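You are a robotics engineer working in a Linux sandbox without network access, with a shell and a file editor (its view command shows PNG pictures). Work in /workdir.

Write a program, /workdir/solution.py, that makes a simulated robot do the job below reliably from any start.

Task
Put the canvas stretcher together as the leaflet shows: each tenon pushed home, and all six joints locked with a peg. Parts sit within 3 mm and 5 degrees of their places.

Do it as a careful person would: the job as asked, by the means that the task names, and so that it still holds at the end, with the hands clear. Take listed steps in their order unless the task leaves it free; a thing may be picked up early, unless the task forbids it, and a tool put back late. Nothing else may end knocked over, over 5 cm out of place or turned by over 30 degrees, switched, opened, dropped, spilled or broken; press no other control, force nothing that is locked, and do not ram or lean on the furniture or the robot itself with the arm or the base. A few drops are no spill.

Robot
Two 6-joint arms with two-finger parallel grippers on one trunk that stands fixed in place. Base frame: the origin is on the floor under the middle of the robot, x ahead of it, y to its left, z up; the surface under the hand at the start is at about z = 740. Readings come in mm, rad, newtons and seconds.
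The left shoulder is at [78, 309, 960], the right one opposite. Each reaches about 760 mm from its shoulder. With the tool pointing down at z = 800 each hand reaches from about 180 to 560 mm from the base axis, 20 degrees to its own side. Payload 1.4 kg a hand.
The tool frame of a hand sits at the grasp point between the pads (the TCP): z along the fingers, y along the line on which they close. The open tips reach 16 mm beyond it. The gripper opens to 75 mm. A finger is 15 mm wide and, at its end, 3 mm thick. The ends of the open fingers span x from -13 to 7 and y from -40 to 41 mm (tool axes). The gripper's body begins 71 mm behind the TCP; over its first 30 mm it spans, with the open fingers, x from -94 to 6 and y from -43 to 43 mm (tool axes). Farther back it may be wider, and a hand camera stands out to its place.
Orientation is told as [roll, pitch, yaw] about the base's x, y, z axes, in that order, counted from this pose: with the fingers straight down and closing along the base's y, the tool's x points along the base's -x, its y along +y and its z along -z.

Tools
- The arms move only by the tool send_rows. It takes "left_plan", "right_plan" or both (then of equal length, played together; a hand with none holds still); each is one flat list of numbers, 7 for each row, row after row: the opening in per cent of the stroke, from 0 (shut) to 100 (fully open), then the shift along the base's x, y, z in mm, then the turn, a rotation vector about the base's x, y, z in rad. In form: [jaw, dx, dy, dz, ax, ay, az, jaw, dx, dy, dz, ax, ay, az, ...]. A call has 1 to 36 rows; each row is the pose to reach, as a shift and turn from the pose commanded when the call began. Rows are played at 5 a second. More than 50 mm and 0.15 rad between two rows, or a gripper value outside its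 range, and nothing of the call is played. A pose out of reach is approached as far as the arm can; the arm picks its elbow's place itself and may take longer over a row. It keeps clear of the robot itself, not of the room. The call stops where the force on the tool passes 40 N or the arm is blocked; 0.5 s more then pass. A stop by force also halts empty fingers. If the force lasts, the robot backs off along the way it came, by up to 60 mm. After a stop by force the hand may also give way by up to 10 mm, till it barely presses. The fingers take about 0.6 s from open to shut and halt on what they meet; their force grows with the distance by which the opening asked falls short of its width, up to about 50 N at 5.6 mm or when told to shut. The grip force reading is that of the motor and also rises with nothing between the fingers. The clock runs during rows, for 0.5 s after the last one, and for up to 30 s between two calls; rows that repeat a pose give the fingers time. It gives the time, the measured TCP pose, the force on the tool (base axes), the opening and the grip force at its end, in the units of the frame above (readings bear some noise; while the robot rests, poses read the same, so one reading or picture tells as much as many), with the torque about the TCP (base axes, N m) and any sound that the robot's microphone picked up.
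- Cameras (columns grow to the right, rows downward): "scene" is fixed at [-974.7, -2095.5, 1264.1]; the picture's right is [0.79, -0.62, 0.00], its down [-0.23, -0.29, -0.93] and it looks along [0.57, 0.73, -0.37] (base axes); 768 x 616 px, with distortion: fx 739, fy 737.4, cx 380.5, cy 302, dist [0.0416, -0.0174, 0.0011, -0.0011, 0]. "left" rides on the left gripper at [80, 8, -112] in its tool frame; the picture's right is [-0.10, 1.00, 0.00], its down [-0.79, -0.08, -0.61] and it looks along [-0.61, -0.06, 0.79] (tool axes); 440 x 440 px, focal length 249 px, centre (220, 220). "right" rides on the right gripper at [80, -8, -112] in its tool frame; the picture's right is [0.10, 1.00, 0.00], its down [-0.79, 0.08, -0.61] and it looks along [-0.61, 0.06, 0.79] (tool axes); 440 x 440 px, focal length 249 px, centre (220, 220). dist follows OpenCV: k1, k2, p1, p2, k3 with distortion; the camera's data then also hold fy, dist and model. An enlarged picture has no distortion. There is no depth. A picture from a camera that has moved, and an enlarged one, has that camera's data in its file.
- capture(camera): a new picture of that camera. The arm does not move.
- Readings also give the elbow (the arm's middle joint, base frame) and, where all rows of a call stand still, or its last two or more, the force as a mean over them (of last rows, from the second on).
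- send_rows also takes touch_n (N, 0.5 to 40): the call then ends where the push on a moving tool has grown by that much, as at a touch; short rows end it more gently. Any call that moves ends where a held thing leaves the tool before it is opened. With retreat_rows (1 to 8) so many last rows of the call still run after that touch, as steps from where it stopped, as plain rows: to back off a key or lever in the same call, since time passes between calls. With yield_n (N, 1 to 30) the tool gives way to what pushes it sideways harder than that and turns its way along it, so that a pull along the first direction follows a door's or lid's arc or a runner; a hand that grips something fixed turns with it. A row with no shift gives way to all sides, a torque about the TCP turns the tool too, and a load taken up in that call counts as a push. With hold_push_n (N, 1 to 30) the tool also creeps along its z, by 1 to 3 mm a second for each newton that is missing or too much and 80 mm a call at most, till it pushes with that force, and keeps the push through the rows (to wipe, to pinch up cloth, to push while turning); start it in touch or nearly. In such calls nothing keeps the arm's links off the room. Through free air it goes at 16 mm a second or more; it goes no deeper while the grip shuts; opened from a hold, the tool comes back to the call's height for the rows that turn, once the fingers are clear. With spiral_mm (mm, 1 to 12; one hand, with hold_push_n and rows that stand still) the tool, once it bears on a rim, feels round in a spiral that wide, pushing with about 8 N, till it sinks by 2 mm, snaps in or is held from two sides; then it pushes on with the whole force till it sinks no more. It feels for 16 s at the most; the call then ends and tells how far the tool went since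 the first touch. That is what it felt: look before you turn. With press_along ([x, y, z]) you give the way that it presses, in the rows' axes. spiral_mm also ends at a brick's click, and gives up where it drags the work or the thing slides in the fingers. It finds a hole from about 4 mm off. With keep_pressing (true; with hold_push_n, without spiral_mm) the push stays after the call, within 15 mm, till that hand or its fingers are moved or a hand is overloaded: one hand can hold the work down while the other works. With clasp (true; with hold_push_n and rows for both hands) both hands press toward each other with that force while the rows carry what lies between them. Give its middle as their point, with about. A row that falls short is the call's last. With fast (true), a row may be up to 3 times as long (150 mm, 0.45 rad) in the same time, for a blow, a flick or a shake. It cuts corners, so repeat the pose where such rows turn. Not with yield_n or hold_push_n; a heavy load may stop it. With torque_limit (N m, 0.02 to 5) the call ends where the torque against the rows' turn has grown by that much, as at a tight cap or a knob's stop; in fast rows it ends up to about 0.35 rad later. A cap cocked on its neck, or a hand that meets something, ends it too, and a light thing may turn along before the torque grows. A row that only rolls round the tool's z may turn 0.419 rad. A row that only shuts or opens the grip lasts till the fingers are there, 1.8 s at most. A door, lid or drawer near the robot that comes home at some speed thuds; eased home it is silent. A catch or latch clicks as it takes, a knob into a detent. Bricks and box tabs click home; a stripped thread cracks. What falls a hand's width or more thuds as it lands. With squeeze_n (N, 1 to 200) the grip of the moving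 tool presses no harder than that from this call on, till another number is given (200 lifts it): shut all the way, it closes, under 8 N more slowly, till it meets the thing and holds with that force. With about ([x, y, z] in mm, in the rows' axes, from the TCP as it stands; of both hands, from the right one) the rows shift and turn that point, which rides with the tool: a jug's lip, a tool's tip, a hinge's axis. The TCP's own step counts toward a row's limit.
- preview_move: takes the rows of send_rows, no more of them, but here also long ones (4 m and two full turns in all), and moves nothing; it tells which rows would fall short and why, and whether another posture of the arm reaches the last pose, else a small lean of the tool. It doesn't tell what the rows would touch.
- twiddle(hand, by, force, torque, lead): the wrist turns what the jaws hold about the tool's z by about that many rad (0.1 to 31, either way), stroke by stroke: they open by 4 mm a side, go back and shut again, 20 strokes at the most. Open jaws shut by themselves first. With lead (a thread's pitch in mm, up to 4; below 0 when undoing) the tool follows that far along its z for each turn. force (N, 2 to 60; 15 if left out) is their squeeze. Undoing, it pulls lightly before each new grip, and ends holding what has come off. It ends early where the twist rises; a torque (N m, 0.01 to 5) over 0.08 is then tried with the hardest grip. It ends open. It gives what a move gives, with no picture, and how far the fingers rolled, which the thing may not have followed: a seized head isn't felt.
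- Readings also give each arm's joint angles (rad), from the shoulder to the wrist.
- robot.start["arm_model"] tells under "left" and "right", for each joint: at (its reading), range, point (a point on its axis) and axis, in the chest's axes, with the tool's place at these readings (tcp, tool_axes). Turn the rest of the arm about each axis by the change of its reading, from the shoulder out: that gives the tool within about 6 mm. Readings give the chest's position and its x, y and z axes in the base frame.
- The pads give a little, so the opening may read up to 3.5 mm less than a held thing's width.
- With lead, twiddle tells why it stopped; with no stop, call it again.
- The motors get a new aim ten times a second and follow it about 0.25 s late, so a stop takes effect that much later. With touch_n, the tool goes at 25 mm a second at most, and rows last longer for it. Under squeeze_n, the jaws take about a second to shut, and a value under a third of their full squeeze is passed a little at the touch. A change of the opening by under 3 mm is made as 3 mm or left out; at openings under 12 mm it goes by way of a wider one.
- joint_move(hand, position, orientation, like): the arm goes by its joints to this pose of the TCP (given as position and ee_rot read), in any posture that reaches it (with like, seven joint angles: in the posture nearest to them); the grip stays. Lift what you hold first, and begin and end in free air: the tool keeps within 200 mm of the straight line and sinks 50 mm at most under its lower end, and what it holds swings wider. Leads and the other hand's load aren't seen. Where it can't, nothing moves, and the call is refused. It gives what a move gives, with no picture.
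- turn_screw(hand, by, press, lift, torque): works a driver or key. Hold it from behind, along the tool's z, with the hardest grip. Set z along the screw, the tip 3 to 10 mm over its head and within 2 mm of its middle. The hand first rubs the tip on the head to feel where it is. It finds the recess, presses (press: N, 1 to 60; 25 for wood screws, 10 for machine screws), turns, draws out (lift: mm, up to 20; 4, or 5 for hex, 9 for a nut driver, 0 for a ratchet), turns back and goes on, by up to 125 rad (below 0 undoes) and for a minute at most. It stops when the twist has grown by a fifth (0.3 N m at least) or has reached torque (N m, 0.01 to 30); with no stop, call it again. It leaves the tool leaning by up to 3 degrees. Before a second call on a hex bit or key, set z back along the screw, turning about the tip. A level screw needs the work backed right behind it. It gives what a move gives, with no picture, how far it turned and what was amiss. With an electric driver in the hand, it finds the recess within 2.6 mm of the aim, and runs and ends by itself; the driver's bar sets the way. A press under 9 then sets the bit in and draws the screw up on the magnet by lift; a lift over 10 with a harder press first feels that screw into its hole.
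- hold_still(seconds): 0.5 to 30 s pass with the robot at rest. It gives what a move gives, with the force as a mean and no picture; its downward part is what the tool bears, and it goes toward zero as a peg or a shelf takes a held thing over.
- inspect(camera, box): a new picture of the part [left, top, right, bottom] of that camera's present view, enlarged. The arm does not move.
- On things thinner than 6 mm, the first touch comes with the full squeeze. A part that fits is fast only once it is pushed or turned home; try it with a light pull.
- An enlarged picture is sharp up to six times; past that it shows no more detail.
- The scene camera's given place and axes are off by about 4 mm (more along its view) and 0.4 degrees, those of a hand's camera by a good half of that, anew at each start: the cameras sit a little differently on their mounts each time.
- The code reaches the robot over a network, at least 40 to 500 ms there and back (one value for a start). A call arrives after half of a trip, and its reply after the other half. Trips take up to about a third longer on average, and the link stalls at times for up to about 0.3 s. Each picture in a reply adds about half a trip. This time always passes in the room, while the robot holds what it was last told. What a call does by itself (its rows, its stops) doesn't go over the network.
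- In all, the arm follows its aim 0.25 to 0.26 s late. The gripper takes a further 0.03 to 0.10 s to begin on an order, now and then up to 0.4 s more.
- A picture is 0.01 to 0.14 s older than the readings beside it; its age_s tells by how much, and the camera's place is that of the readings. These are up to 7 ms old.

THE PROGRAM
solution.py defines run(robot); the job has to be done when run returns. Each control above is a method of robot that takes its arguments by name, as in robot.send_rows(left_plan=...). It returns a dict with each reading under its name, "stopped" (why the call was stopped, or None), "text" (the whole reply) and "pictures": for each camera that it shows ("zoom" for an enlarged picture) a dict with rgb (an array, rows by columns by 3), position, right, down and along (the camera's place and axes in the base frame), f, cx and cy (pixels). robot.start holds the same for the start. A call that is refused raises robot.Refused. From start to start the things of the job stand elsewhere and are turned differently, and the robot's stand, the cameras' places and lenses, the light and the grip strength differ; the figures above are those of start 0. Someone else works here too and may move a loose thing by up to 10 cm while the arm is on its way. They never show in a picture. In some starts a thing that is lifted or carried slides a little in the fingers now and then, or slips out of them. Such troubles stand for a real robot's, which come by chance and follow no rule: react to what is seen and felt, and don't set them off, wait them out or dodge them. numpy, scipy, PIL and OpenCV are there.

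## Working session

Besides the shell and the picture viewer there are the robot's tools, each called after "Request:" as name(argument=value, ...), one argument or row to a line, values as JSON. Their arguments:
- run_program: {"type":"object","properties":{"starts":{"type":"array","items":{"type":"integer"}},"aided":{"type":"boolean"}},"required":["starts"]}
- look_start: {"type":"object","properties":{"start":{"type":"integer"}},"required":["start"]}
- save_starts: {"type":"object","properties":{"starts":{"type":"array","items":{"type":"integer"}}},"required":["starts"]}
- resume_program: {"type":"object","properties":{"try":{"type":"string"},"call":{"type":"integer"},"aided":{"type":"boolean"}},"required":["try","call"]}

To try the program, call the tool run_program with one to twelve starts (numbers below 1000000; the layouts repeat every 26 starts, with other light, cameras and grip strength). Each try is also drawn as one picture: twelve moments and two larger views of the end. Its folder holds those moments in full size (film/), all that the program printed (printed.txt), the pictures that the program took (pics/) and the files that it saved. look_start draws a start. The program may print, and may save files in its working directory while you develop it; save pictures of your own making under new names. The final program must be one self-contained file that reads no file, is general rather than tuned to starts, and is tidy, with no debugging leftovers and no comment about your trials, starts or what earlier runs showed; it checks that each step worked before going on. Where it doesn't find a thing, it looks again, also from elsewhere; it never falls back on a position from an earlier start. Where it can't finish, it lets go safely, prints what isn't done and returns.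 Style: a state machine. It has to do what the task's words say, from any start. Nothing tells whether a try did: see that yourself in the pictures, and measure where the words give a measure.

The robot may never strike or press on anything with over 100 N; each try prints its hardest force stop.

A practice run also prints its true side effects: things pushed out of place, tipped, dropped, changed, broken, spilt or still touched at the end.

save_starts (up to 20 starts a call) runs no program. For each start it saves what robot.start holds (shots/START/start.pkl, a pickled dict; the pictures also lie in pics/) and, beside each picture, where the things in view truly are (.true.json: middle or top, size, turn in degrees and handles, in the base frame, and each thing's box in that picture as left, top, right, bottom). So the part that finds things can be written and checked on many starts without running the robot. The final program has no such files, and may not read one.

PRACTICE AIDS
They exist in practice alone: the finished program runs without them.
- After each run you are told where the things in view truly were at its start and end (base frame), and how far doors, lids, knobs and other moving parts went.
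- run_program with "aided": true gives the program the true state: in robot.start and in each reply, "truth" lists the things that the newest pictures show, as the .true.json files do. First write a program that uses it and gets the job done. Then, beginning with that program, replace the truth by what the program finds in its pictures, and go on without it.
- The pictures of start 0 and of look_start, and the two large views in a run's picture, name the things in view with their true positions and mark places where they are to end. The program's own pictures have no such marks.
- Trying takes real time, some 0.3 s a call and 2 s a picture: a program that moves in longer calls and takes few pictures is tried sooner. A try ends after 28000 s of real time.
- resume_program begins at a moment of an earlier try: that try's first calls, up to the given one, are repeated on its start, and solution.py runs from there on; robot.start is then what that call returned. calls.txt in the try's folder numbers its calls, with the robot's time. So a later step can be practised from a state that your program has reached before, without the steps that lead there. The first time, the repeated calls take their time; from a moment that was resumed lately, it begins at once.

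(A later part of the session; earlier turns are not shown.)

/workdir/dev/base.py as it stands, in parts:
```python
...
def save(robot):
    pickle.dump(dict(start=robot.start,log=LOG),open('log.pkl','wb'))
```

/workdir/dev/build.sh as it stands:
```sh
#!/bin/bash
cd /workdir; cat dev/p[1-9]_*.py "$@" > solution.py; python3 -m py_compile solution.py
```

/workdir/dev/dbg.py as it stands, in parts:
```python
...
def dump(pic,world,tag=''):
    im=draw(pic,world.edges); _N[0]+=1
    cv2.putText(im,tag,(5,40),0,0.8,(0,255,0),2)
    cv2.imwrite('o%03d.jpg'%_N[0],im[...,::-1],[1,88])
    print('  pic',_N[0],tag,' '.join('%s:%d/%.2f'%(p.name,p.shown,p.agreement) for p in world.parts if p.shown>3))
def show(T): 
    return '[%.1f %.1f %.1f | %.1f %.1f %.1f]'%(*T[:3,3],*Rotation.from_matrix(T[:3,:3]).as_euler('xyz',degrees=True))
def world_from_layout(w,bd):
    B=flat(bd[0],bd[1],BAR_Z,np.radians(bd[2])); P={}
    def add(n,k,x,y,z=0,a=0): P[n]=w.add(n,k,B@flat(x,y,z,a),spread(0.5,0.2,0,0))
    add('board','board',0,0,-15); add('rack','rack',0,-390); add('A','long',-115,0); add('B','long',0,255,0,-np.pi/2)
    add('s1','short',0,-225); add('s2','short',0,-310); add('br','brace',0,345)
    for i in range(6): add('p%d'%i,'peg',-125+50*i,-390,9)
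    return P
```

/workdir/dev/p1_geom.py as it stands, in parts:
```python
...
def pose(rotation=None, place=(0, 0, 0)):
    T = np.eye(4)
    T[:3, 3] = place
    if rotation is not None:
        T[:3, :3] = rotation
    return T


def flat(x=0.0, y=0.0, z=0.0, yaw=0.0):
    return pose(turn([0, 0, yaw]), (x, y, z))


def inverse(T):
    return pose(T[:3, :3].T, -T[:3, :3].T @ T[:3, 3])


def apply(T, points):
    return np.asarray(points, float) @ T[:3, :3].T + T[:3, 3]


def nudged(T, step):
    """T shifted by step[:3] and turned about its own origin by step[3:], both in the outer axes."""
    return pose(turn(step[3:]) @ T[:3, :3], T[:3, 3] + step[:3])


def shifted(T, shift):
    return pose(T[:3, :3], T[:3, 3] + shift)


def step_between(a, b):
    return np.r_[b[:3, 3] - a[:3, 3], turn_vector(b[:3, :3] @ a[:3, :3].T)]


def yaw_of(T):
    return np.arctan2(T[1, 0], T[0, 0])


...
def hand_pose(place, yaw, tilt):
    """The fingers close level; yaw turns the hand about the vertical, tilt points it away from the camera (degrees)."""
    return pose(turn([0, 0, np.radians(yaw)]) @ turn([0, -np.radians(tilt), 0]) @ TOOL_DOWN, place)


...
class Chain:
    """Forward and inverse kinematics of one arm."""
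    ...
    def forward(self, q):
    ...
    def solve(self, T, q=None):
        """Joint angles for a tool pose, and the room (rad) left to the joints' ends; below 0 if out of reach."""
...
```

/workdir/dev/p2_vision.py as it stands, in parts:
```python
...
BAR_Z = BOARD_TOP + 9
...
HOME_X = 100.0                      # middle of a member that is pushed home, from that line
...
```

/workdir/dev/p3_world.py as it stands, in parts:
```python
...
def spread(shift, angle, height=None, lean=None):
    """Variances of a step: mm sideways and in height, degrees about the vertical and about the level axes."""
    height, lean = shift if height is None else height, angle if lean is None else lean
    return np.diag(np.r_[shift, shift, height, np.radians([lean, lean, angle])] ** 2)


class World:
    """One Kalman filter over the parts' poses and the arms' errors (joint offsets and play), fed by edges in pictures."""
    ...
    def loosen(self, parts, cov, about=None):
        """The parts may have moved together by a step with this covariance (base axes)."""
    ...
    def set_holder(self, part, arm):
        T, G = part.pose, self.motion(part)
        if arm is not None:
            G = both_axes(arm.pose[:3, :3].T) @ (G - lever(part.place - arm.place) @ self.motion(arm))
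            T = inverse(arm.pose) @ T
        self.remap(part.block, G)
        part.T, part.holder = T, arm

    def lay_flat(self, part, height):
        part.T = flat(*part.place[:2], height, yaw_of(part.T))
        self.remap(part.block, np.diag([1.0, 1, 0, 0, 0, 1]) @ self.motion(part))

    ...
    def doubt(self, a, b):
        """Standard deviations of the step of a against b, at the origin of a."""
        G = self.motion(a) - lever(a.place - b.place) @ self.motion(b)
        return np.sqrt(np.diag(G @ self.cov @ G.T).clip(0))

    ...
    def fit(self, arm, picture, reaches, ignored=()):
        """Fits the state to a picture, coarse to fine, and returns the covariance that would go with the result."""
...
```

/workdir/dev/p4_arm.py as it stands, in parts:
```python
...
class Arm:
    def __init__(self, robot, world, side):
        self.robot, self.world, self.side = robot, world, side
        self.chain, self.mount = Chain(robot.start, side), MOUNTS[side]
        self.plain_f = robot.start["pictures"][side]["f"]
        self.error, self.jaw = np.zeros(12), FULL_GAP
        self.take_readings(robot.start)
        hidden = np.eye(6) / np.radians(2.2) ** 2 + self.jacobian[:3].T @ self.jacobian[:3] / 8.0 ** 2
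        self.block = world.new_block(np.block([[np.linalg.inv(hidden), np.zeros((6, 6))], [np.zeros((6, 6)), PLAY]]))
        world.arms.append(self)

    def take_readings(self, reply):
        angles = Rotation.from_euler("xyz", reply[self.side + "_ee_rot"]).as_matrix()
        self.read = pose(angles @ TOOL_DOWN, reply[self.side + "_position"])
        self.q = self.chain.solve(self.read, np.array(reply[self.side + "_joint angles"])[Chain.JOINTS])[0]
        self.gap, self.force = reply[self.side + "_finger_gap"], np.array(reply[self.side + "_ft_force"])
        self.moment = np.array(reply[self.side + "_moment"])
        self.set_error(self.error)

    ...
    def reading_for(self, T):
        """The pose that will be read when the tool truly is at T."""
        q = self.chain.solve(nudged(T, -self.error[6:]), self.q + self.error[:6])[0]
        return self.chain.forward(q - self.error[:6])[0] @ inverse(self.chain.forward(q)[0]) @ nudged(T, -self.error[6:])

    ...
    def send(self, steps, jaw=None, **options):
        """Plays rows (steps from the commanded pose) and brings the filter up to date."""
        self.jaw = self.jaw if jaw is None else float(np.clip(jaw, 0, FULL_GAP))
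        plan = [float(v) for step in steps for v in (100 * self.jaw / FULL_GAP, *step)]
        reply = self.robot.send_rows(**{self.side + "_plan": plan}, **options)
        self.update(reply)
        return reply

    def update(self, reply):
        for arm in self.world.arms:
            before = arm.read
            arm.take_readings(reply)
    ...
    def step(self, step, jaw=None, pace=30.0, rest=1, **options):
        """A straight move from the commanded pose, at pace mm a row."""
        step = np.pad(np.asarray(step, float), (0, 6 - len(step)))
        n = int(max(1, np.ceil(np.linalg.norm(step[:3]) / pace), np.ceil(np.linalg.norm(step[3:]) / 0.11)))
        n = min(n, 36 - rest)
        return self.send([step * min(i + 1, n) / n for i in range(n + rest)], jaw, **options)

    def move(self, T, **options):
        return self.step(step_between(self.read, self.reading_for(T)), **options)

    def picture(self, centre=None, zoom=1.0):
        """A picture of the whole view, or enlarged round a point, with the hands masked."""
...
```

```bash
cd /workdir; cat runs/008_start1/printed.txt | sed 's/  */ /g'
```

```text
 2.6 go [ 173.9 152.8 -129.3] err [-1.2 -0.6 0.3] noise [-0. -0.1 -0.2] qerr [-3 -7 7 -3 -4 -7] F [-0.7 0.2 -0.5]
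 5.8 go [120. 280. -70.] err [-0.5 -1.6 2.8] noise [ 0.1 -0.1 -0.1] qerr [-5 -8 3 5 -9 -7] F [-1.8 -1.7 -0.3]
 8.6 hold [0. 0. 0.] err [-0.5 -1.6 2.8] noise [ 0.1 -0.1 -0.1] qerr [-5 -8 3 5 -9 -7] F [-1.8 -1.7 -0.3]
 9.7 [1. 0. 0.] err [-0.1 -0.9 2.4] noise [ 0.2 -0. -0. ] qerr [-4 -5 -1 6 -8 -6] F [-1.4 -0.7 0.2]
 10.9 [1. 0. 0.] err [ 0.1 -0.2 2.4] noise [-0.2 0.2 0.2] qerr [-3 -4 -3 6 -8 -3] F [-3.1 -1.8 -0.9]
 12.1 [1. 0. 0.] err [ 0.9 -0.4 2.3] noise [0.3 0.7 0.4] qerr [-4 -1 -9 8 -8 -4] F [-0.8 -0.3 0. ]
 13.3 [1. 0. 0.] err [ 1.3 -0.9 3. ] noise [-0. 1. -0.1] qerr [ -5 -1 -10 9 -7 -3] F [ 3.6 2.4 -0.2]
 14.4 [1. 0. 0.] err [0.4 0.3 1.9] noise [0.4 0.3 0.4] qerr [ -2 1 -10 9 -7 -2] F [0.7 0.3 0.9]
 15.6 [-1. 0. 0.] err [1.4 0.3 1.7] noise [-0.3 0.4 0. ] qerr [ -3 5 -16 11 -7 -3] F [ 1. 0.3 -0.1]
 16.8 [-1. 0. 0.] err [ 1.2 -0.3 -0. ] noise [-0.1 0.8 0.6] qerr [ -4 8 -17 12 -7 -4] F [-0.3 0.4 0.2]
 17.9 [-1. 0. 0.] err [ 0.1 -0.2 -1.8] noise [-0. -0.3 -0.3] qerr [ -3 10 -13 11 -8 -5] F [0.8 0. 0.6]
 19.2 [-1. 0. 0.] err [-0. -0.7 -3.2] noise [0.2 0.2 0.6] qerr [ -4 14 -15 13 -8 -4] F [ 0.6 0.2 -0.4]
 20.4 [-1. 0. 0.] err [-0.5 -0.3 -3.2] noise [ 0.2 -0.1 0.4] qerr [ -3 13 -13 12 -9 -3] F [ 1. -0.2 -0.1]
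 21.5 [-1. 0. 0.] err [ 0.8 -0.1 -2.2] noise [-0.1 -0.3 -0.6] qerr [ -4 15 -20 15 -9 -4] F [1. 0.8 0.4]
 22.7 [ 0. 0. -30.] err [0.6 0. 2.8] noise [-0.2 0.7 0. ] qerr [-3 -3 -5 7 -7 -3] F [ 0.2 -0.8 0.6]
 23.9 [ 0. 0. -10.] err [-0.9 0.5 2.1] noise [ 0. 0.2 -0.1] qerr [-1 -6 1 5 -7 -1] F [ 1.1 0.2 -0.2]
 25.0 [ 0. 0. -3.] err [-0.4 0.1 1.5] noise [ 0.2 -0.2 0. ] qerr [-1 -7 7 -4 -4 -3] F [-2.8 -0.8 0.6]
 26.1 [ 0. 0. -3.] err [ 0.9 -0.4 3.3] noise [-0.4 0.2 -0.4] qerr [-3 -9 4 -1 -4 -3] F [1. 0.1 0.2]
 27.3 [ 0. 0. -1.] err [0.6 0.7 4.4] noise [-0.2 -0.4 -0.6] qerr [ -1 -10 2 0 -4 -1] F [ 0. -0.4 0. ]
 28.4 [ 0. 0. -1.] err [0.4 0.6 3.5] noise [-0.1 -0.1 -0. ] qerr [-1 -8 1 1 -4 -1] F [ 0. -0.1 0.8]
 29.6 [ 0. 0. -1.] err [1. 0.9 4.5] noise [ 0.2 -0.3 -0.2] qerr [ -1 -10 1 0 -4 -1] F [-1. 0.6 0.2]
 30.7 [ 0. 0. -1.] err [0.4 0.6 2.3] noise [ 0. -0.2 0.5] qerr [-1 -5 0 2 -4 -1] F [-1.4 -0.3 0.6]
 31.9 [ 0. 0. -1.] err [ 1.2 -0.2 2.8] noise [-0.2 0.1 -0. ] qerr [-3 -7 2 -2 -4 -3] F [-4.2 -2.9 0.7]
 33.0 [ 0. 0. -1.] err [ 0.8 -0.4 3.3] noise [ 0.2 0.7 -0. ] qerr [-3 -8 3 0 -4 -3] F [-1. -1. 0.5]
 34.2 [0. 0. 1.] err [ 1.4 -0.1 2.9] noise [-0.4 0.4 -0.6] qerr [-3 -7 2 -3 -4 -3] F [-0.1 0.5 0.6]
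 35.3 [0. 0. 1.] err [ 1.4 -0.1 1.9] noise [-0.4 0.4 -0.5] qerr [-3 -5 3 -5 -4 -3] F [-1.5 -0.9 -0.1]
 36.5 [0. 0. 1.] err [ 0.9 -0.4 -0.2] noise [-0.2 0.3 0.2] qerr [-3 -1 4 -7 -4 -3] F [-4.2 -3.3 -0.1]
 37.6 [0. 0. 1.] err [ 0.3 0.6 -0.3] noise [-0.1 -0.4 -0.5] qerr [-1 -1 5 -8 -4 -1] F [-0.1 0.3 -0.2]
 38.8 [0. 0. 1.] err [-0.1 0.2 -1.4] noise [-0.1 -0.3 -0.4] qerr [-1 1 6 -9 -4 -3] F [-0.3 -0.7 0.3]
 39.9 [0. 0. 1.] err [-0.5 0. -2.5] noise [ 0. -0.2 -0.3] qerr [-1 2 7 -9 -4 -3] F [0.2 0.1 0.4]
 41.0 [0. 0. 1.] err [-1.1 -1.5 -3.8] noise [-0.2 0.7 0.2] qerr [-3 4 8 -7 -4 -3] F [-0.5 0.4 -0.7]
 42.2 [0. 0. 1.] err [-0.2 -1. -3.5] noise [-0.5 0.5 -0.2] qerr [-3 6 4 -7 -4 -3] F [-0.4 -0.5 -1.4]
 43.4 [0. 0. 1.] err [-0.6 -1.2 -4.6] noise [-0.1 0.6 0.1] qerr [-3 7 5 -8 -4 -3] F [ 0.3 -0.4 -0.2]
 44.5 [0. 0. 1.] err [-1.6 -0.6 -4.9] noise [0.4 0.3 0.5] qerr [-1 7 6 -7 -4 -3] F [-0.5 -0.4 0.6]
 45.6 [0. 0. 1.] err [-1.2 -0.4 -5.3] noise [-0.3 -0.1 0.1] qerr [-1 9 5 -8 -4 -3] F [-0.8 -0.5 -1.1]
 46.8 [0. 0. 1.] err [-0.7 -1.3 -5. ] noise [-0.4 0.5 -0.4] qerr [-3 9 4 -7 -4 -3] F [-0.5 -0.3 -1.5]
 49.8 [0. 0. 0.] err [-1.1 -1.5 -5.1] noise [ 0.1 0.8 -0.1] qerr [-3 9 4 -5 -4 -3] F [-0.6 0. -1.4]
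 52.7 [0. 0. 0.] err [-0.8 -1.3 -4.8] noise [-0.1 0.6 -0.3] qerr [-3 9 3 -5 -4 -3] F [ 0.5 -0.1 -1.7]
 55.7 [ 0. 0. 30.] err [-0.6 -0. -5.1] noise [-0.1 0.3 0. ] qerr [-1 11 0 -4 -4 -3] F [-0.8 -0.9 -1. ]
 58.7 [ 0. 0. -30.] err [0.8 0.7 2.4] noise [ 0.4 -0.3 -0.1] qerr [-1 -4 -3 2 -4 -3] F [-2. -0.6 0.7]
 63.6 [ 0. 0. -10.] err [1. 0.9 4.3] noise [-0. 0.4 -0.2] qerr [-1 -9 -1 2 -4 -1] F [0.5 0. 0.2]
 68.6 [-20. 0. 0.] err [-0.2 -0.9 -3.1] noise [ 0.3 -0.4 0.1] qerr [-3 9 -5 2 -5 -4] F [2.4 1. 0.3]
 73.6 [20. 0. 0.] err [-0.3 1.4 2.5] noise [-0.1 0.2 -0.3] qerr [ 3 -9 7 -5 3 3] F [-2. -0.9 -1.5]
 78.6 [ 0. 20. 0.] err [ 1.7 -0.7 1.8] noise [ 0.2 -0.4 0.1] qerr [-4 -6 4 -7 -5 -6] F [-1.4 -1. 0.1]
 83.5 [ 0. -20. 0.] err [-1.3 0.9 -2.9] noise [ 0.1 -0.5 -0.3] qerr [ 3 7 -2 2 3 3] F [1.4 1.7 0.4]
 86.4 [ 0. 0. 30.] err [-1.2 -0.3 -3.9] noise [0.3 0.5 0.3] qerr [ 1 4 9 -9 3 3] F [ 0.9 -0.2 -0.8]
 89.4 [ 0. 0. -30.] err [1.4 1.2 3.9] noise [-0.4 0.1 -0.6] qerr [ 1 -9 2 -4 3 3] F [0.3 0.6 0.8]
 91.5 [ 0. 0. 30.] err [-1. -0.2 -5.2] noise [ 0.2 0. -0.1] qerr [ 1 9 5 -8 3 1] F [-2.2 -1.2 -0.3]
 93.7 [ 0. 0. -30.] err [1.9 1.2 2.9] noise [ 0.3 -0.2 0.4] qerr [ 1 -2 -7 3 3 -1] F [ 0.1 -0.1 -0.1]
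```

```bash
cd /workdir; python3 - <<'E'
s=open('dev/p4_arm.py').read()
s=s.replace("""        self.take_readings(robot.start)
        hidden""","""        self.take_readings(robot.start)
        self.aim = self.read                                    # the pose last commanded
        self.band = np.array([3.5, 9, 7, 6, 4, 3]) / 1000       # how far friction holds each joint behind its aim
        hidden""")
s=s.replace("""        self.update(reply)
        return reply

    def update""","""        self.update(reply)
        self.stopped = reply["stopped"] or ("out of reach" in reply["text"] and "out of reach")
        self.aim = self.read if self.stopped else nudged(self.aim, steps[-1])
        return reply

    def update""")
s=s.replace("""    def move(self, T, **options):
        return self.step(step_between(self.read, self.reading_for(T)), **options)
""","""    def move(self, T, free=True, **options):
        \"\"\"Goes straight to the true pose T, aiming each joint past its goal by what friction will hold back.\"\"\"
        goal = self.reading_for(T)
        q = self.chain.solve(goal, self.q)[0]
        nominal, J = self.chain.forward(q)
        heading = np.linalg.solve(J, step_between(self.read, goal))
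        lag = self.band * np.clip(heading / 0.0015, -1, 1) * np.where(np.abs(heading) > 0.01, 1, 0.8)
        aim = nudged(goal, J @ lag)
        reply = self.step(step_between(self.aim, aim), **options)
        if free and not self.stopped:
            known = np.linalg.solve(J, step_between(self.read, self.aim))
            known = np.where(np.abs(heading) > 0.04, lag, known.clip(-1.5 * self.band, 1.5 * self.band))
            self.aim = nudged(self.read, J @ known)
        return reply

    def settle(self, T, tolerance=0.7, tries=4, **options):
        \"\"\"Moves until the readings say that the tool is at T.\"\"\"
        for _ in range(tries):
            self.move(T, **options)
            miss = step_between(self.pose, T)
            if self.stopped or np.linalg.norm(miss[:3]) + 60 * np.linalg.norm(miss[3:]) < tolerance + 0.3:
                break

    def measure_friction(self):
        \"\"\"Swings all joints a little to and fro and sees how far each stays behind.\"\"\"
        q, lags = self.chain.solve(self.aim, self.q)[0], []
        swing = np.array([1, -1, 1, -1, 1, 1]) * 0.03
        for sign in (1, -1, 1):
            self.step(step_between(self.aim, self.chain.forward(q + sign * swing)[0]), pace=10)
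            lags.append(self.chain.solve(self.aim, self.q)[0] - self.q)
        self.band = np.clip(((lags[0] + lags[2]) / 2 - lags[1]) / 2 * np.sign(swing), 0.001, 0.03)
        self.aim = self.chain.forward(self.q + self.band * np.sign(swing))[0]
""")
open('dev/p4_arm.py','w').write(s)
E
cat > dev/xh.py <<'E'
class X:
    def __init__(s,robot,bd):
        s.robot=robot; s.w=w=World(); s.L=L=Arm(robot,w,'left'); s.R=R=Arm(robot,w,'right'); s.P=world_from_layout(w,bd)
        R.move(hand_pose((400,-350,900),0,10)); R.move(hand_pose((480,-250,880),0,10)); R.measure_friction(); s.look(R,(30,20,12,7,4,2.5))
        L.move(hand_pose((400,350,900),0,10)); L.move(hand_pose((500,250,880),0,15)); L.measure_friction(); s.look(L,(30,20,12,7,4,2.5))
        print('band',R.band*1000,L.band*1000)
    def look(s,a,reaches=(8,4,2.5),tag='',**k):
        pic=a.picture(**k); s.w.cov=s.w.fit(a,pic,[r*pic.zoom**.7 for r in reaches]); dump(pic,s.w,tag); return pic
    def settle(s,a,T,**k):
        t=s.robot_time(a); a.settle(T,**k); m=step_between(a.pose,T); print('  settle',m[:3],np.degrees(m[3:]),a.stopped)
    def robot_time(s,a): return 0
    def grab(s,a,part,local,yaw,tilt,width,jaw=62):
        def T(h): return hand_pose(apply(part.pose,local)+[0,0,h],np.degrees(yaw_of(part.pose))+yaw,tilt)
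        a.move(T(50),jaw=jaw); s.look(a); a.move(T(20)); s.look(a); s.settle(a,T(0)); s.look(a); s.settle(a,T(0))
        a.step((0,0,0),jaw=0,rest=4); print('gap',a.gap,a.force)
E
cat > dev/x3.py <<'E'
def run(robot):
    x=X(robot,(566,39,-2)); w,L,R,P=x.w,x.L,x.R,x.P; A=P['A']; s=P['s1']
    x.grab(R,s,(-25,0,10.5),0,20,40)
    w.loosen([s],spread(1.5,1.5,0.5,1)); x.look(R); w.set_holder(s,R); w.loosen([s],spread(0.5,0.5))
    R.move(shifted(R.pose,(0,0,30))); x.look(R); print('in hand',show(s.T),'world',show(s.pose))
    def goal(d,z=0.3): return A.pose@flat(HOME_X+d,-130,z)@inverse(s.T)
    R.move(goal(45,30)); x.look(R); x.settle(R,goal(40,2)); x.look(R); 
    for i in range(2):
        x.settle(R,goal(36)); x.look(R); print('rel',show(inverse(A.pose)@s.pose),w.doubt(s,A))
    for d in (30,24,16,8,0,-4):
        R.move(goal(d),free=False,pace=4); w.loosen([A],spread(3,1.5,0,0)); w.loosen([s],spread(0.3,0.3)); x.look(R); print('rel',show(inverse(A.pose)@s.pose),'A',show(A.pose),R.force)
    R.step((0,0,0),jaw=60,rest=3); w.set_holder(s,None); w.lay_flat(s,BAR_Z); w.loosen([s],spread(1,1,0,0))
    R.move(shifted(R.pose,(0,0,50))); x.look(R); print('rel',show(inverse(A.pose)@s.pose))
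    p=P['p0']; R.move(hand_pose(p.place+(0,0,80),0,20))
    x.grab(R,p,(0,0,18.5),0,20,16,jaw=36); x.look(R,centre=p.place,zoom=3)
    w.set_holder(p,R); w.loosen([p],spread(1,3))
    R.move(shifted(R.pose,(0,0,35)),pace=5); x.look(R); x.look(R,centre=p.place,zoom=5); print('in hand',show(p.T),'world',show(p.pose))
    L.move(hand_pose((440,100,860),0,10)); L.move(hand_pose((430,-170,840),-85,45)); x.look(L); 
    pic=x.look(L,centre=p.place,zoom=6); print(show(inverse(L.camera)@p.pose)); _pk.dump((inverse(L.camera)@p.pose,pic.f,pic.centre,pic.rgb),open('peg.pkl','wb'))
E
dev/build.sh dev/dbg.py dev/xh.py dev/x3.py
```

```text
(no output)
```

Request:
run_program(
  starts=[1],
  aided=true,
)

```text
start 1: the program ran to its end; ended at 96 s after 82 calls; force stops 0; side effects: bar peg0 is still touched; picture: runs/009_start1/film.png
truly, at the start (base frame, mm): long stretcher bar middle [451.0, 43.0, 761.0], turned -92.0 degrees; long stretcher bar middle [574.0, 294.0, 761.0], turned 178.0 degrees; short stretcher bar middle [560.0, -185.0, 761.0], turned -92.0 degrees; short stretcher bar middle [557.0, -270.0, 761.0], turned -92.0 degrees; narrow cross brace middle [576.0, 384.0, 761.0], turned -92.0 degrees; locking peg middle [630.0, -352.0, 768.0], turned -92.0 degrees; locking peg middle [680.0, -354.0, 768.0], turned -92.0 degrees
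truly, at the end (base frame, mm): long stretcher bar middle [444.0, 41.0, 761.0], turned -95.0 degrees; long stretcher bar middle [574.0, 294.0, 761.0], turned 178.0 degrees; short stretcher bar middle [538.0, -96.0, 761.0], turned -94.0 degrees; short stretcher bar middle [557.0, -270.0, 761.0], turned -92.0 degrees; narrow cross brace middle [576.0, 384.0, 761.0], turned -92.0 degrees; locking peg middle [435.0, -347.0, 809.0], turned -90.0 degrees; locking peg middle [480.0, -348.0, 768.0], turned -92.0 degrees; locking peg middle [530.0, -350.0, 768.0], turned -92.0 degrees; locking peg middle [580.0, -351.0, 768.0], turned -92.0 degrees; locking peg middle [630.0, -352.0, 768.0], turned -92.0 degrees; locking peg middle [680.0, -354.0, 768.0], turned -92.0 degrees; stretcher work board middle [566.0, 40.0, 755.0], turned -92.0 degrees
2/0.96
  settle [-3.05 -0.82 -2.59] [-0.16  0.67 -0.05] False
  pic 9  board:42/1.00 s1:111/0.93 s2:6/0.97
  settle [-2.69  0.01 -3.9 ] [-0.19  0.45  0.28] False
  pic 10  board:41/1.00 s1:111/0.95 s2:12/0.97
rel [138.7 -130.1 4.7 | 0.2 -0.3 -0.3] [1.1  1.02 0.61 0.01 0.   0.  ]
  settle [ 0.13  0.21 -1.35] [0.08 0.12 0.01] False
  pic 11  board:43/0.98 A:25/1.00 s1:115/0.99 s2:12/0.97
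rel [134.9 -129.9 1.9 | -0.1 -0.0 0.0] [0.33 0.95 0.56 0.01 0.   0.  ]
  pic 12  board:41/1.00 A:23/1.00 s1:112/0.94 s2:13/0.97
rel [132.4 -129.3 2.6 | 0.2 -0.2 0.1] A [451.0 43.4 761.0 | 0.0 0.0 -2.0] [ 2.6  0.5 -1.5]
  pic 13  board:43/0.98 A:27/1.00 s1:110/0.94 s2:19/0.96
rel [128.2 -129.6 3.0 | 0.0 -0.2 0.1] A [450.5 43.8 761.0 | 0.0 0.0 -2.4] [ 2.   1.2 -0.8]
  pic 14  board:42/1.00 A:44/0.97 s1:87/0.99 s2:24/0.98
rel [118.7 -129.3 3.6 | 0.2 -0.5 0.2] A [449.6 43.7 761.0 | 0.0 0.0 -2.9] [ 6.5  2.9 -1.7]
  pic 15  board:47/1.00 A:67/0.87 s1:77/0.99 s2:26/0.98
rel [113.1 -129.1 2.1 | 0.1 -0.3 0.3] A [448.3 43.1 761.0 | 0.0 0.0 -3.4] [ 2.4  0.6 -0.7]
  pic 16  board:45/1.00 rack:5/1.00 A:90/0.37 s1:71/1.00 s2:29/0.97
rel [102.5 -128.8 3.1 | 0.1 -0.5 0.5] A [447.6 42.1 761.0 | 0.0 0.0 -4.0] [-0.5 -1.4 -1.4]
  pic 17  board:36/1.00 rack:6/1.00 A:91/0.39 s1:71/1.00 s2:31/0.94
rel [102.0 -127.2 2.8 | 0.1 -0.3 1.5] A [446.3 41.5 761.0 | 0.0 0.0 -5.2] [ 2.   0.8 -1.1]
  pic 18  board:53/1.00 rack:8/1.00 A:40/1.00 s1:106/1.00 s2:47/1.00 p5:5/1.00
rel [105.5 -128.6 0.0 | -0.0 -0.0 0.9]
  pic 19  board:96/1.00 rack:31/0.68 s1:35/0.99 s2:48/0.94 p0:13/1.00 p1:14/1.00 p2:11/1.00 p3:10/1.00 p4:7/1.00 p5:6/1.00
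  pic 20  board:77/1.00 rack:30/0.80 s1:31/0.97 s2:40/0.94 p0:15/1.00 p1:14/1.00 p2:12/1.00 p3:8/1.00 p4:5/1.00 p5:3/1.00
  settle [-2.54  0.18 -2.24] [-0.1   0.68  0.05] False
  pic 21  board:61/1.00 rack:19/0.72 s1:24/0.92 s2:38/0.95 p0:17/1.00 p1:15/1.00 p2:10/1.00 p3:6/1.00 p4:3/1.00
  settle [-2.08  0.21 -1.34] [-0.01  0.33  0.04] False
gap 14.4 [-1.  -0.2  1.2]
  pic 22  board:37/1.00 rack:14/0.51 s2:14/0.98 p0:26/1.00 p1:20/1.00
  pic 23  board:100/1.00 rack:21/0.63 s1:34/0.97 s2:55/0.96 p0:7/0.78 p2:4/1.00 p3:4/1.00 p4:3/1.00 p5:3/1.00
  pic 24  board:6/1.00 rack:12/0.73 p0:19/0.84 p2:13/1.00
in hand [9.4 -1.0 17.6 | 179.6 -20.0 -179.9] world [432.4 -346.9 810.6 | -0.2 -1.4 -1.9]
  pic 25  board:35/0.95 rack:51/0.21 s2:100/0.24 p1:9/0.09 p2:4/0.12 p3:9/0.10 p4:9/0.04 p5:9/0.02
  pic 26  board:4/0.75 rack:39/0.00 p0:11/0.05 p1:17/0.03
[-0.2 -14.0 315.5 | -97.3 -3.4 -1.8]
```

```bash
cd /workdir; cat runs/009_start1/printed.txt | sed 's/  */ /g' | cut -c1-150 | head -48
```

```text
 pic 1 board:81/1.00 rack:24/0.88 A:43/1.00 s1:88/0.98 s2:107/1.00 p0:14/1.00 p1:14/1.00 p2:12/1.00 p3:6/1.00
 pic 2 board:62/1.00 A:86/0.99 B:113/0.95 br:99/0.99
band [3.45 8.65 7.89 5.99 4.01 4.03] [2.68 7.86 5.38 2.94 4.64 1.57]
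 pic 3 board:39/1.00 rack:22/1.00 A:13/1.00 s1:124/1.00 s2:103/0.99 p3:7/1.00 p4:13/1.00 p5:11/1.00
 pic 4 board:33/1.00 rack:10/1.00 A:3/1.00 s1:147/0.96 s2:79/0.93 p4:14/1.00 p5:9/1.00
 settle [ 0.56 -0.43 0.33] [ 0.07 -0.24 0.1 ] False
 pic 5 board:19/1.00 rack:7/1.00 s1:151/0.94 s2:61/0.97 p4:12/1.00 p5:5/1.00
 settle [ 0.31 -0.05 0.37] [-0.07 0.08 -0.03] False
gap 39.1 [-0.4 -0.1 -0.5]
 pic 6 board:18/1.00 rack:15/0.98 s1:124/0.94 s2:73/0.99 p4:11/1.00 p5:9/1.00
 pic 7 board:26/1.00 rack:20/0.99 A:9/1.00 s1:109/0.92 s2:107/0.97 p3:4/1.00 p4:14/1.00 p5:11/1.00
in hand [-20.1 -1.2 19.5 | 179.8 -20.1 179.8] world [556.5 -187.1 790.6 | -0.5 0.9 -1.7]
 pic 8 board:46/1.00 s1:108/0.92 s2:22/0.96
 settle [-3.05 -0.82 -2.59] [-0.16 0.67 -0.05] False
 pic 9 board:42/1.00 s1:111/0.93 s2:6/0.97
 settle [-2.69 0.01 -3.9 ] [-0.19 0.45 0.28] False
 pic 10 board:41/1.00 s1:111/0.95 s2:12/0.97
rel [138.7 -130.1 4.7 | 0.2 -0.3 -0.3] [1.1 1.02 0.61 0.01 0. 0. ]
 settle [ 0.13 0.21 -1.35] [0.08 0.12 0.01] False
 pic 11 board:43/0.98 A:25/1.00 s1:115/0.99 s2:12/0.97
rel [134.9 -129.9 1.9 | -0.1 -0.0 0.0] [0.33 0.95 0.56 0.01 0. 0. ]
 pic 12 board:41/1.00 A:23/1.00 s1:112/0.94 s2:13/0.97
rel [132.4 -129.3 2.6 | 0.2 -0.2 0.1] A [451.0 43.4 761.0 | 0.0 0.0 -2.0] [ 2.6 0.5 -1.5]
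 pic 13 board:43/0.98 A:27/1.00 s1:110/0.94 s2:19/0.96
rel [128.2 -129.6 3.0 | 0.0 -0.2 0.1] A [450.5 43.8 761.0 | 0.0 0.0 -2.4] [ 2. 1.2 -0.8]
 pic 14 board:42/1.00 A:44/0.97 s1:87/0.99 s2:24/0.98
rel [118.7 -129.3 3.6 | 0.2 -0.5 0.2] A [449.6 43.7 761.0 | 0.0 0.0 -2.9] [ 6.5 2.9 -1.7]
 pic 15 board:47/1.00 A:67/0.87 s1:77/0.99 s2:26/0.98
rel [113.1 -129.1 2.1 | 0.1 -0.3 0.3] A [448.3 43.1 761.0 | 0.0 0.0 -3.4] [ 2.4 0.6 -0.7]
 pic 16 board:45/1.00 rack:5/1.00 A:90/0.37 s1:71/1.00 s2:29/0.97
rel [102.5 -128.8 3.1 | 0.1 -0.5 0.5] A [447.6 42.1 761.0 | 0.0 0.0 -4.0] [-0.5 -1.4 -1.4]
 pic 17 board:36/1.00 rack:6/1.00 A:91/0.39 s1:71/1.00 s2:31/0.94
rel [102.0 -127.2 2.8 | 0.1 -0.3 1.5] A [446.3 41.5 761.0 | 0.0 0.0 -5.2] [ 2. 0.8 -1.1]
 pic 18 board:53/1.00 rack:8/1.00 A:40/1.00 s1:106/1.00 s2:47/1.00 p5:5/1.00
rel [105.5 -128.6 0.0 | -0.0 -0.0 0.9]
 pic 19 board:96/1.00 rack:31/0.68 s1:35/0.99 s2:48/0.94 p0:13/1.00 p1:14/1.00 p2:11/1.00 p3:10/1.00 p4:7/1.00 p5:6/1.00
 pic 20 board:77/1.00 rack:30/0.80 s1:31/0.97 s2:40/0.94 p0:15/1.00 p1:14/1.00 p2:12/1.00 p3:8/1.00 p4:5/1.00 p5:3/1.00
 settle [-2.54 0.18 -2.24] [-0.1 0.68 0.05] False
 pic 21 board:61/1.00 rack:19/0.72 s1:24/0.92 s2:38/0.95 p0:17/1.00 p1:15/1.00 p2:10/1.00 p3:6/1.00 p4:3/1.00
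 settle [-2.08 0.21 -1.34] [-0.01 0.33 0.04] False
gap 14.4 [-1. -0.2 1.2]
 pic 22 board:37/1.00 rack:14/0.51 s2:14/0.98 p0:26/1.00 p1:20/1.00
 pic 23 board:100/1.00 rack:21/0.63 s1:34/0.97 s2:55/0.96 p0:7/0.78 p2:4/1.00 p3:4/1.00 p4:3/1.00 p5:3/1.00
 pic 24 board:6/1.00 rack:12/0.73 p0:19/0.84 p2:13/1.00
in hand [9.4 -1.0 17.6 | 179.6 -20.0 -179.9] world [432.4 -346.9 810.6 | -0.2 -1.4 -1.9]
 pic 25 board:35/0.95 rack:51/0.21 s2:100/0.24 p1:9/0.09 p2:4/0.12 p3:9/0.10 p4:9/0.04 p5:9/0.02
 pic 26 board:4/0.75 rack:39/0.00 p0:11/0.05 p1:17/0.03
[-0.2 -14.0 315.5 | -97.3 -3.4 -1.8]
```

```bash
cd /workdir; cat > dev/ov.py <<'E'
import sys,cv2,numpy as np
d=sys.argv[1]; cols=int(sys.argv[2]); sc=float(sys.argv[3]); ims=[]
for n in sys.argv[4:]:
    im=cv2.imread(f'/workdir/runs/{d}/o{int(n):03d}.jpg'); top=im[:50].copy(); im=im[230:].copy(); im[:50,:400]=top[:,:400]
    cv2.putText(im,n,(800,40),0,1,(0,255,255),2); ims.append(cv2.resize(im,None,fx=sc,fy=sc,interpolation=cv2.INTER_AREA))
while len(ims)%cols: ims.append(ims[0]*0)
cv2.imwrite('/tmp/m.png',np.vstack([np.hstack(ims[i:i+cols]) for i in range(0,len(ims),cols)]))
E
python3 dev/ov.py 009_start1 3 0.6 6 10 12 14 16 18 22 24 25
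```

```text
(no output)
```

View /tmp/m.png

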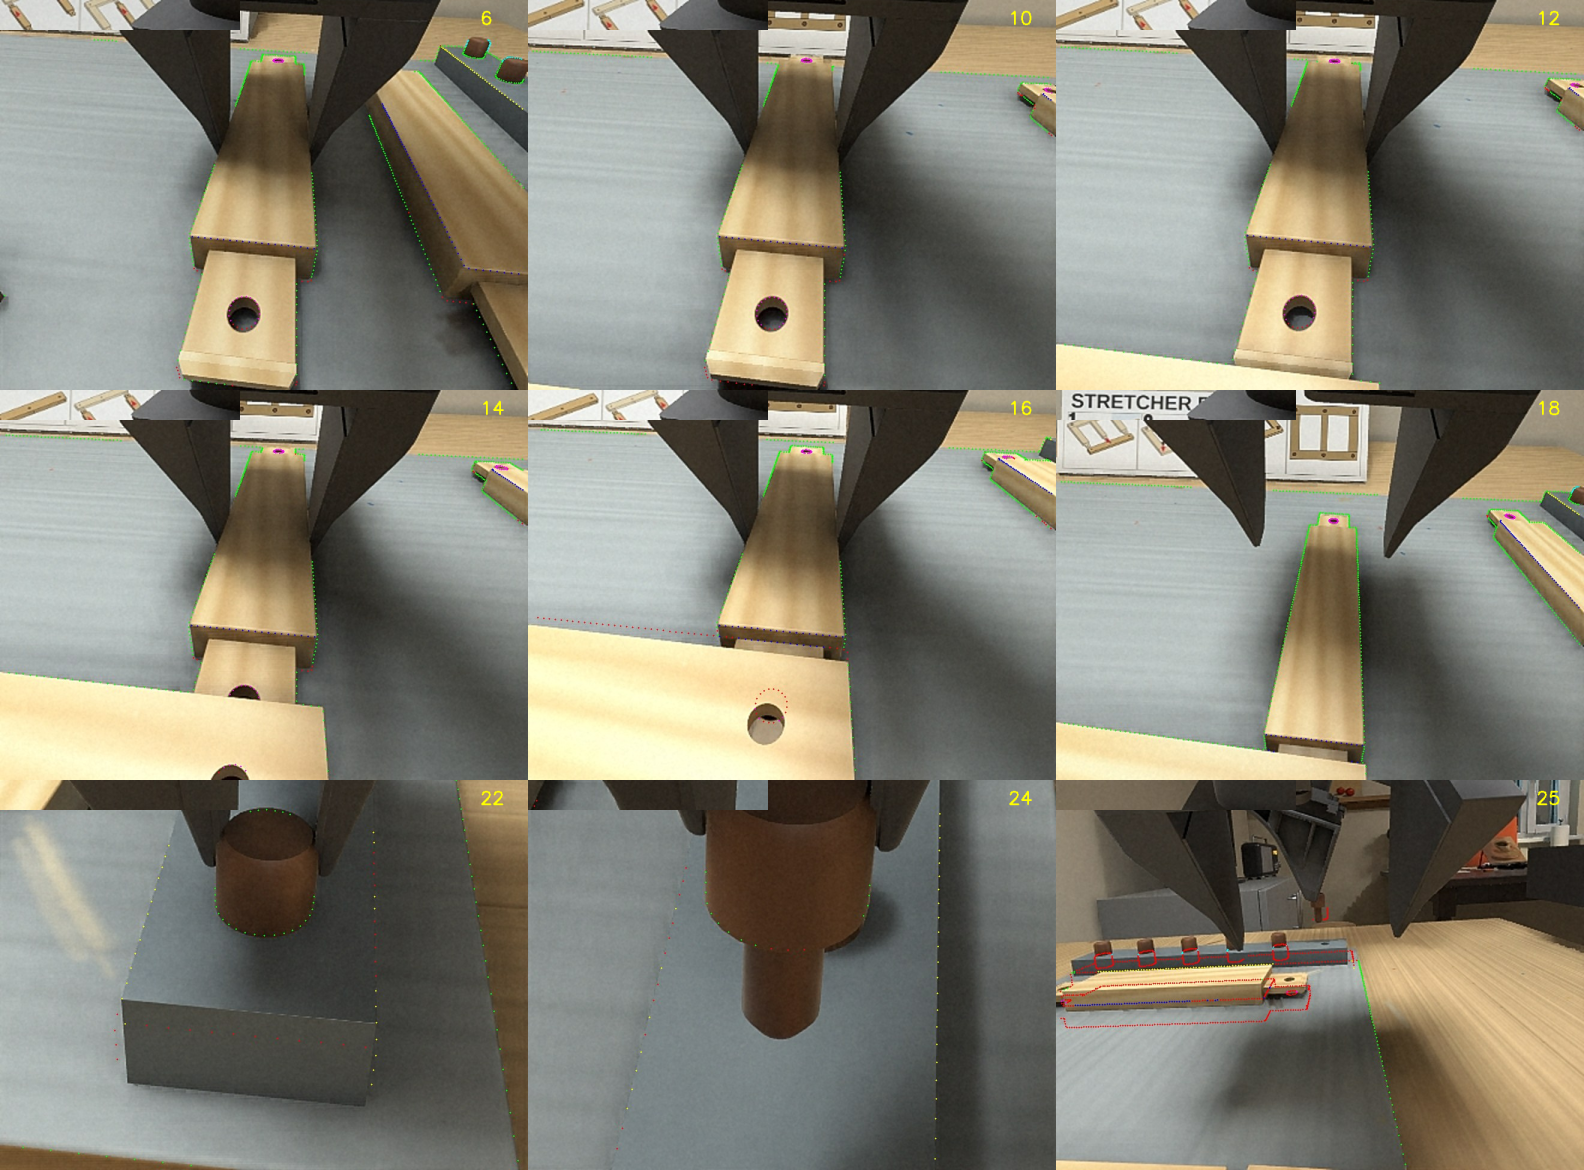

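```bash
cd /workdir; cat > dev/x2.py <<'E'
def run(robot):
    w=World(); L=Arm(robot,w,'left'); R=Arm(robot,w,'right'); log=[]
    def st(step,**k):
        r=R.step(step,**k); q=np.array(r['right_joint angles'])[Chain.JOINTS]; qc=R.chain.solve(R.aim,q)[0]
        log.append(np.r_[r['time'],qc,q,R.q,R.force])
    def go(T,**k): st(step_between(R.aim,T),**k)
    go(hand_pose((400,-350,900),0,10))
    for T in (hand_pose((440,-330,810),0,20),hand_pose((540,-70,810),0,25)):
        go(T); q=R.chain.solve(R.aim,R.q)[0]
        for d in [1]*10+[-1]*18+[1]*14:
            q=q+d*np.array([1,-2,2,-2,1.5,1.5])/1000; go(R.chain.forward(q)[0])
    np.save('log.npy',np.array(log))
E
dev/build.sh dev/dbg.py dev/x2.py
```

```text
(no output)
```

Request:
run_program(
  starts=[1,3],
  aided=true,
)

```text
start 1: the program ran to its end; ended at 105 s after 87 calls; force stops 0; side effects: none; picture: runs/010_start1/film.png
truly, at the start (base frame, mm): long stretcher bar middle [451.0, 43.0, 761.0], turned -92.0 degrees; long stretcher bar middle [574.0, 294.0, 761.0], turned 178.0 degrees; short stretcher bar middle [560.0, -185.0, 761.0], turned -92.0 degrees; short stretcher bar middle [557.0, -270.0, 761.0], turned -92.0 degrees; narrow cross brace middle [576.0, 384.0, 761.0], turned -92.0 degrees; locking peg middle [630.0, -352.0, 768.0], turned -92.0 degrees; locking peg middle [680.0, -354.0, 768.0], turned -92.0 degrees
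truly, at the end (base frame, mm): long stretcher bar middle [451.0, 43.0, 761.0], turned -92.0 degrees; long stretcher bar middle [574.0, 294.0, 761.0], turned 178.0 degrees; short stretcher bar middle [560.0, -185.0, 761.0], turned -92.0 degrees; short stretcher bar middle [557.0, -270.0, 761.0], turned -92.0 degrees; narrow cross brace middle [576.0, 384.0, 761.0], turned -92.0 degrees; stretcher work board middle [566.0, 40.0, 755.0], turned -92.0 degrees; stretcher leaflet middle [870.0, 60.0, 873.0], turned -90.0 degrees

start 3: the program ran to its end; ended at 90 s after 87 calls; force stops 0; side effects: none; picture: runs/010_start3/film.png
truly, at the start (base frame, mm): long stretcher bar middle [440.0, 63.0, 761.0], turned -91.0 degrees; long stretcher bar middle [559.0, 316.0, 761.0], turned 179.0 degrees; short stretcher bar middle [551.0, -164.0, 761.0], turned -91.0 degrees; short stretcher bar middle [549.0, -249.0, 761.0], turned -91.0 degrees; narrow cross brace middle [561.0, 406.0, 761.0], turned -91.0 degrees; locking peg middle [423.0, -327.0, 768.0], turned -91.0 degrees; locking peg middle [473.0, -328.0, 768.0], turned -91.0 degrees; locking peg middle [523.0, -329.0, 768.0], turned -91.0 degrees; locking peg middle [573.0, -330.0, 768.0], turned -91.0 degrees; locking peg middle [623.0, -330.0, 768.0], turned -91.0 degrees; locking peg middle [673.0, -331.0, 768.0], turned -91.0 degrees
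truly, at the end (base frame, mm): long stretcher bar middle [440.0, 63.0, 761.0], turned -91.0 degrees; long stretcher bar middle [559.0, 316.0, 761.0], turned 179.0 degrees; short stretcher bar middle [551.0, -164.0, 761.0], turned -91.0 degrees; short stretcher bar middle [549.0, -249.0, 761.0], turned -91.0 degrees; narrow cross brace middle [561.0, 406.0, 761.0], turned -91.0 degrees; locking peg middle [423.0, -327.0, 768.0], turned -91.0 degrees; locking peg middle [473.0, -328.0, 768.0], turned -91.0 degrees; locking peg middle [523.0, -329.0, 768.0], turned -91.0 degrees; locking peg middle [573.0, -330.0, 768.0], turned -91.0 degrees; locking peg middle [623.0, -330.0, 768.0], turned -91.0 degrees; locking peg middle [673.0, -331.0, 768.0], turned -91.0 degrees; stretcher work board middle [555.0, 61.0, 755.0], turned -91.0 degrees; stretcher leaflet middle [870.0, 60.0, 873.0], turned -90.0 degrees; small cup painting middle [565.0, -130.0, 420.0], turned -90.0 degrees; ledge peg middle [481.0, -90.0, 371.0], turned -90.0 degrees; ledge peg middle [481.0, -30.0, 371.0], turned -90.0 degrees
```

```bash
cd /workdir; cat > /tmp/p.py <<'E'
import numpy as np,cv2
im=np.full((4*260,6*260,3),255,np.uint8); row=0
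for n in (1,3):
    L=np.load(f'runs/010_start{n}/log.npy')
    for seg in (L[1:44],L[44:]):
        for j in range(6):
            c=(seg[:,1+j]-seg[0,1+j])*1000; m=(seg[:,7+j]-seg[0,1+j])*1000; k=(seg[:,13+j]-seg[0,1+j])*1000
            for v,col in((c,(0,0,0)),(m,(255,0,0)),(k,(0,0,255))):
                pts=np.c_[j*260+5+np.arange(len(v))*5.8,row*260+130-v*4].astype(np.int32); cv2.polylines(im,[pts],False,col,1,cv2.LINE_AA)
            cv2.line(im,(j*260,row*260+130),(j*260+250,row*260+130),(200,200,200)); cv2.line(im,(j*260,row*260+90),(j*260+250,row*260+90),(230,230,230))
        row+=1
cv2.imwrite('/tmp/m.png',im)
E
python3 /tmp/p.py
```

```text
(no output)
```

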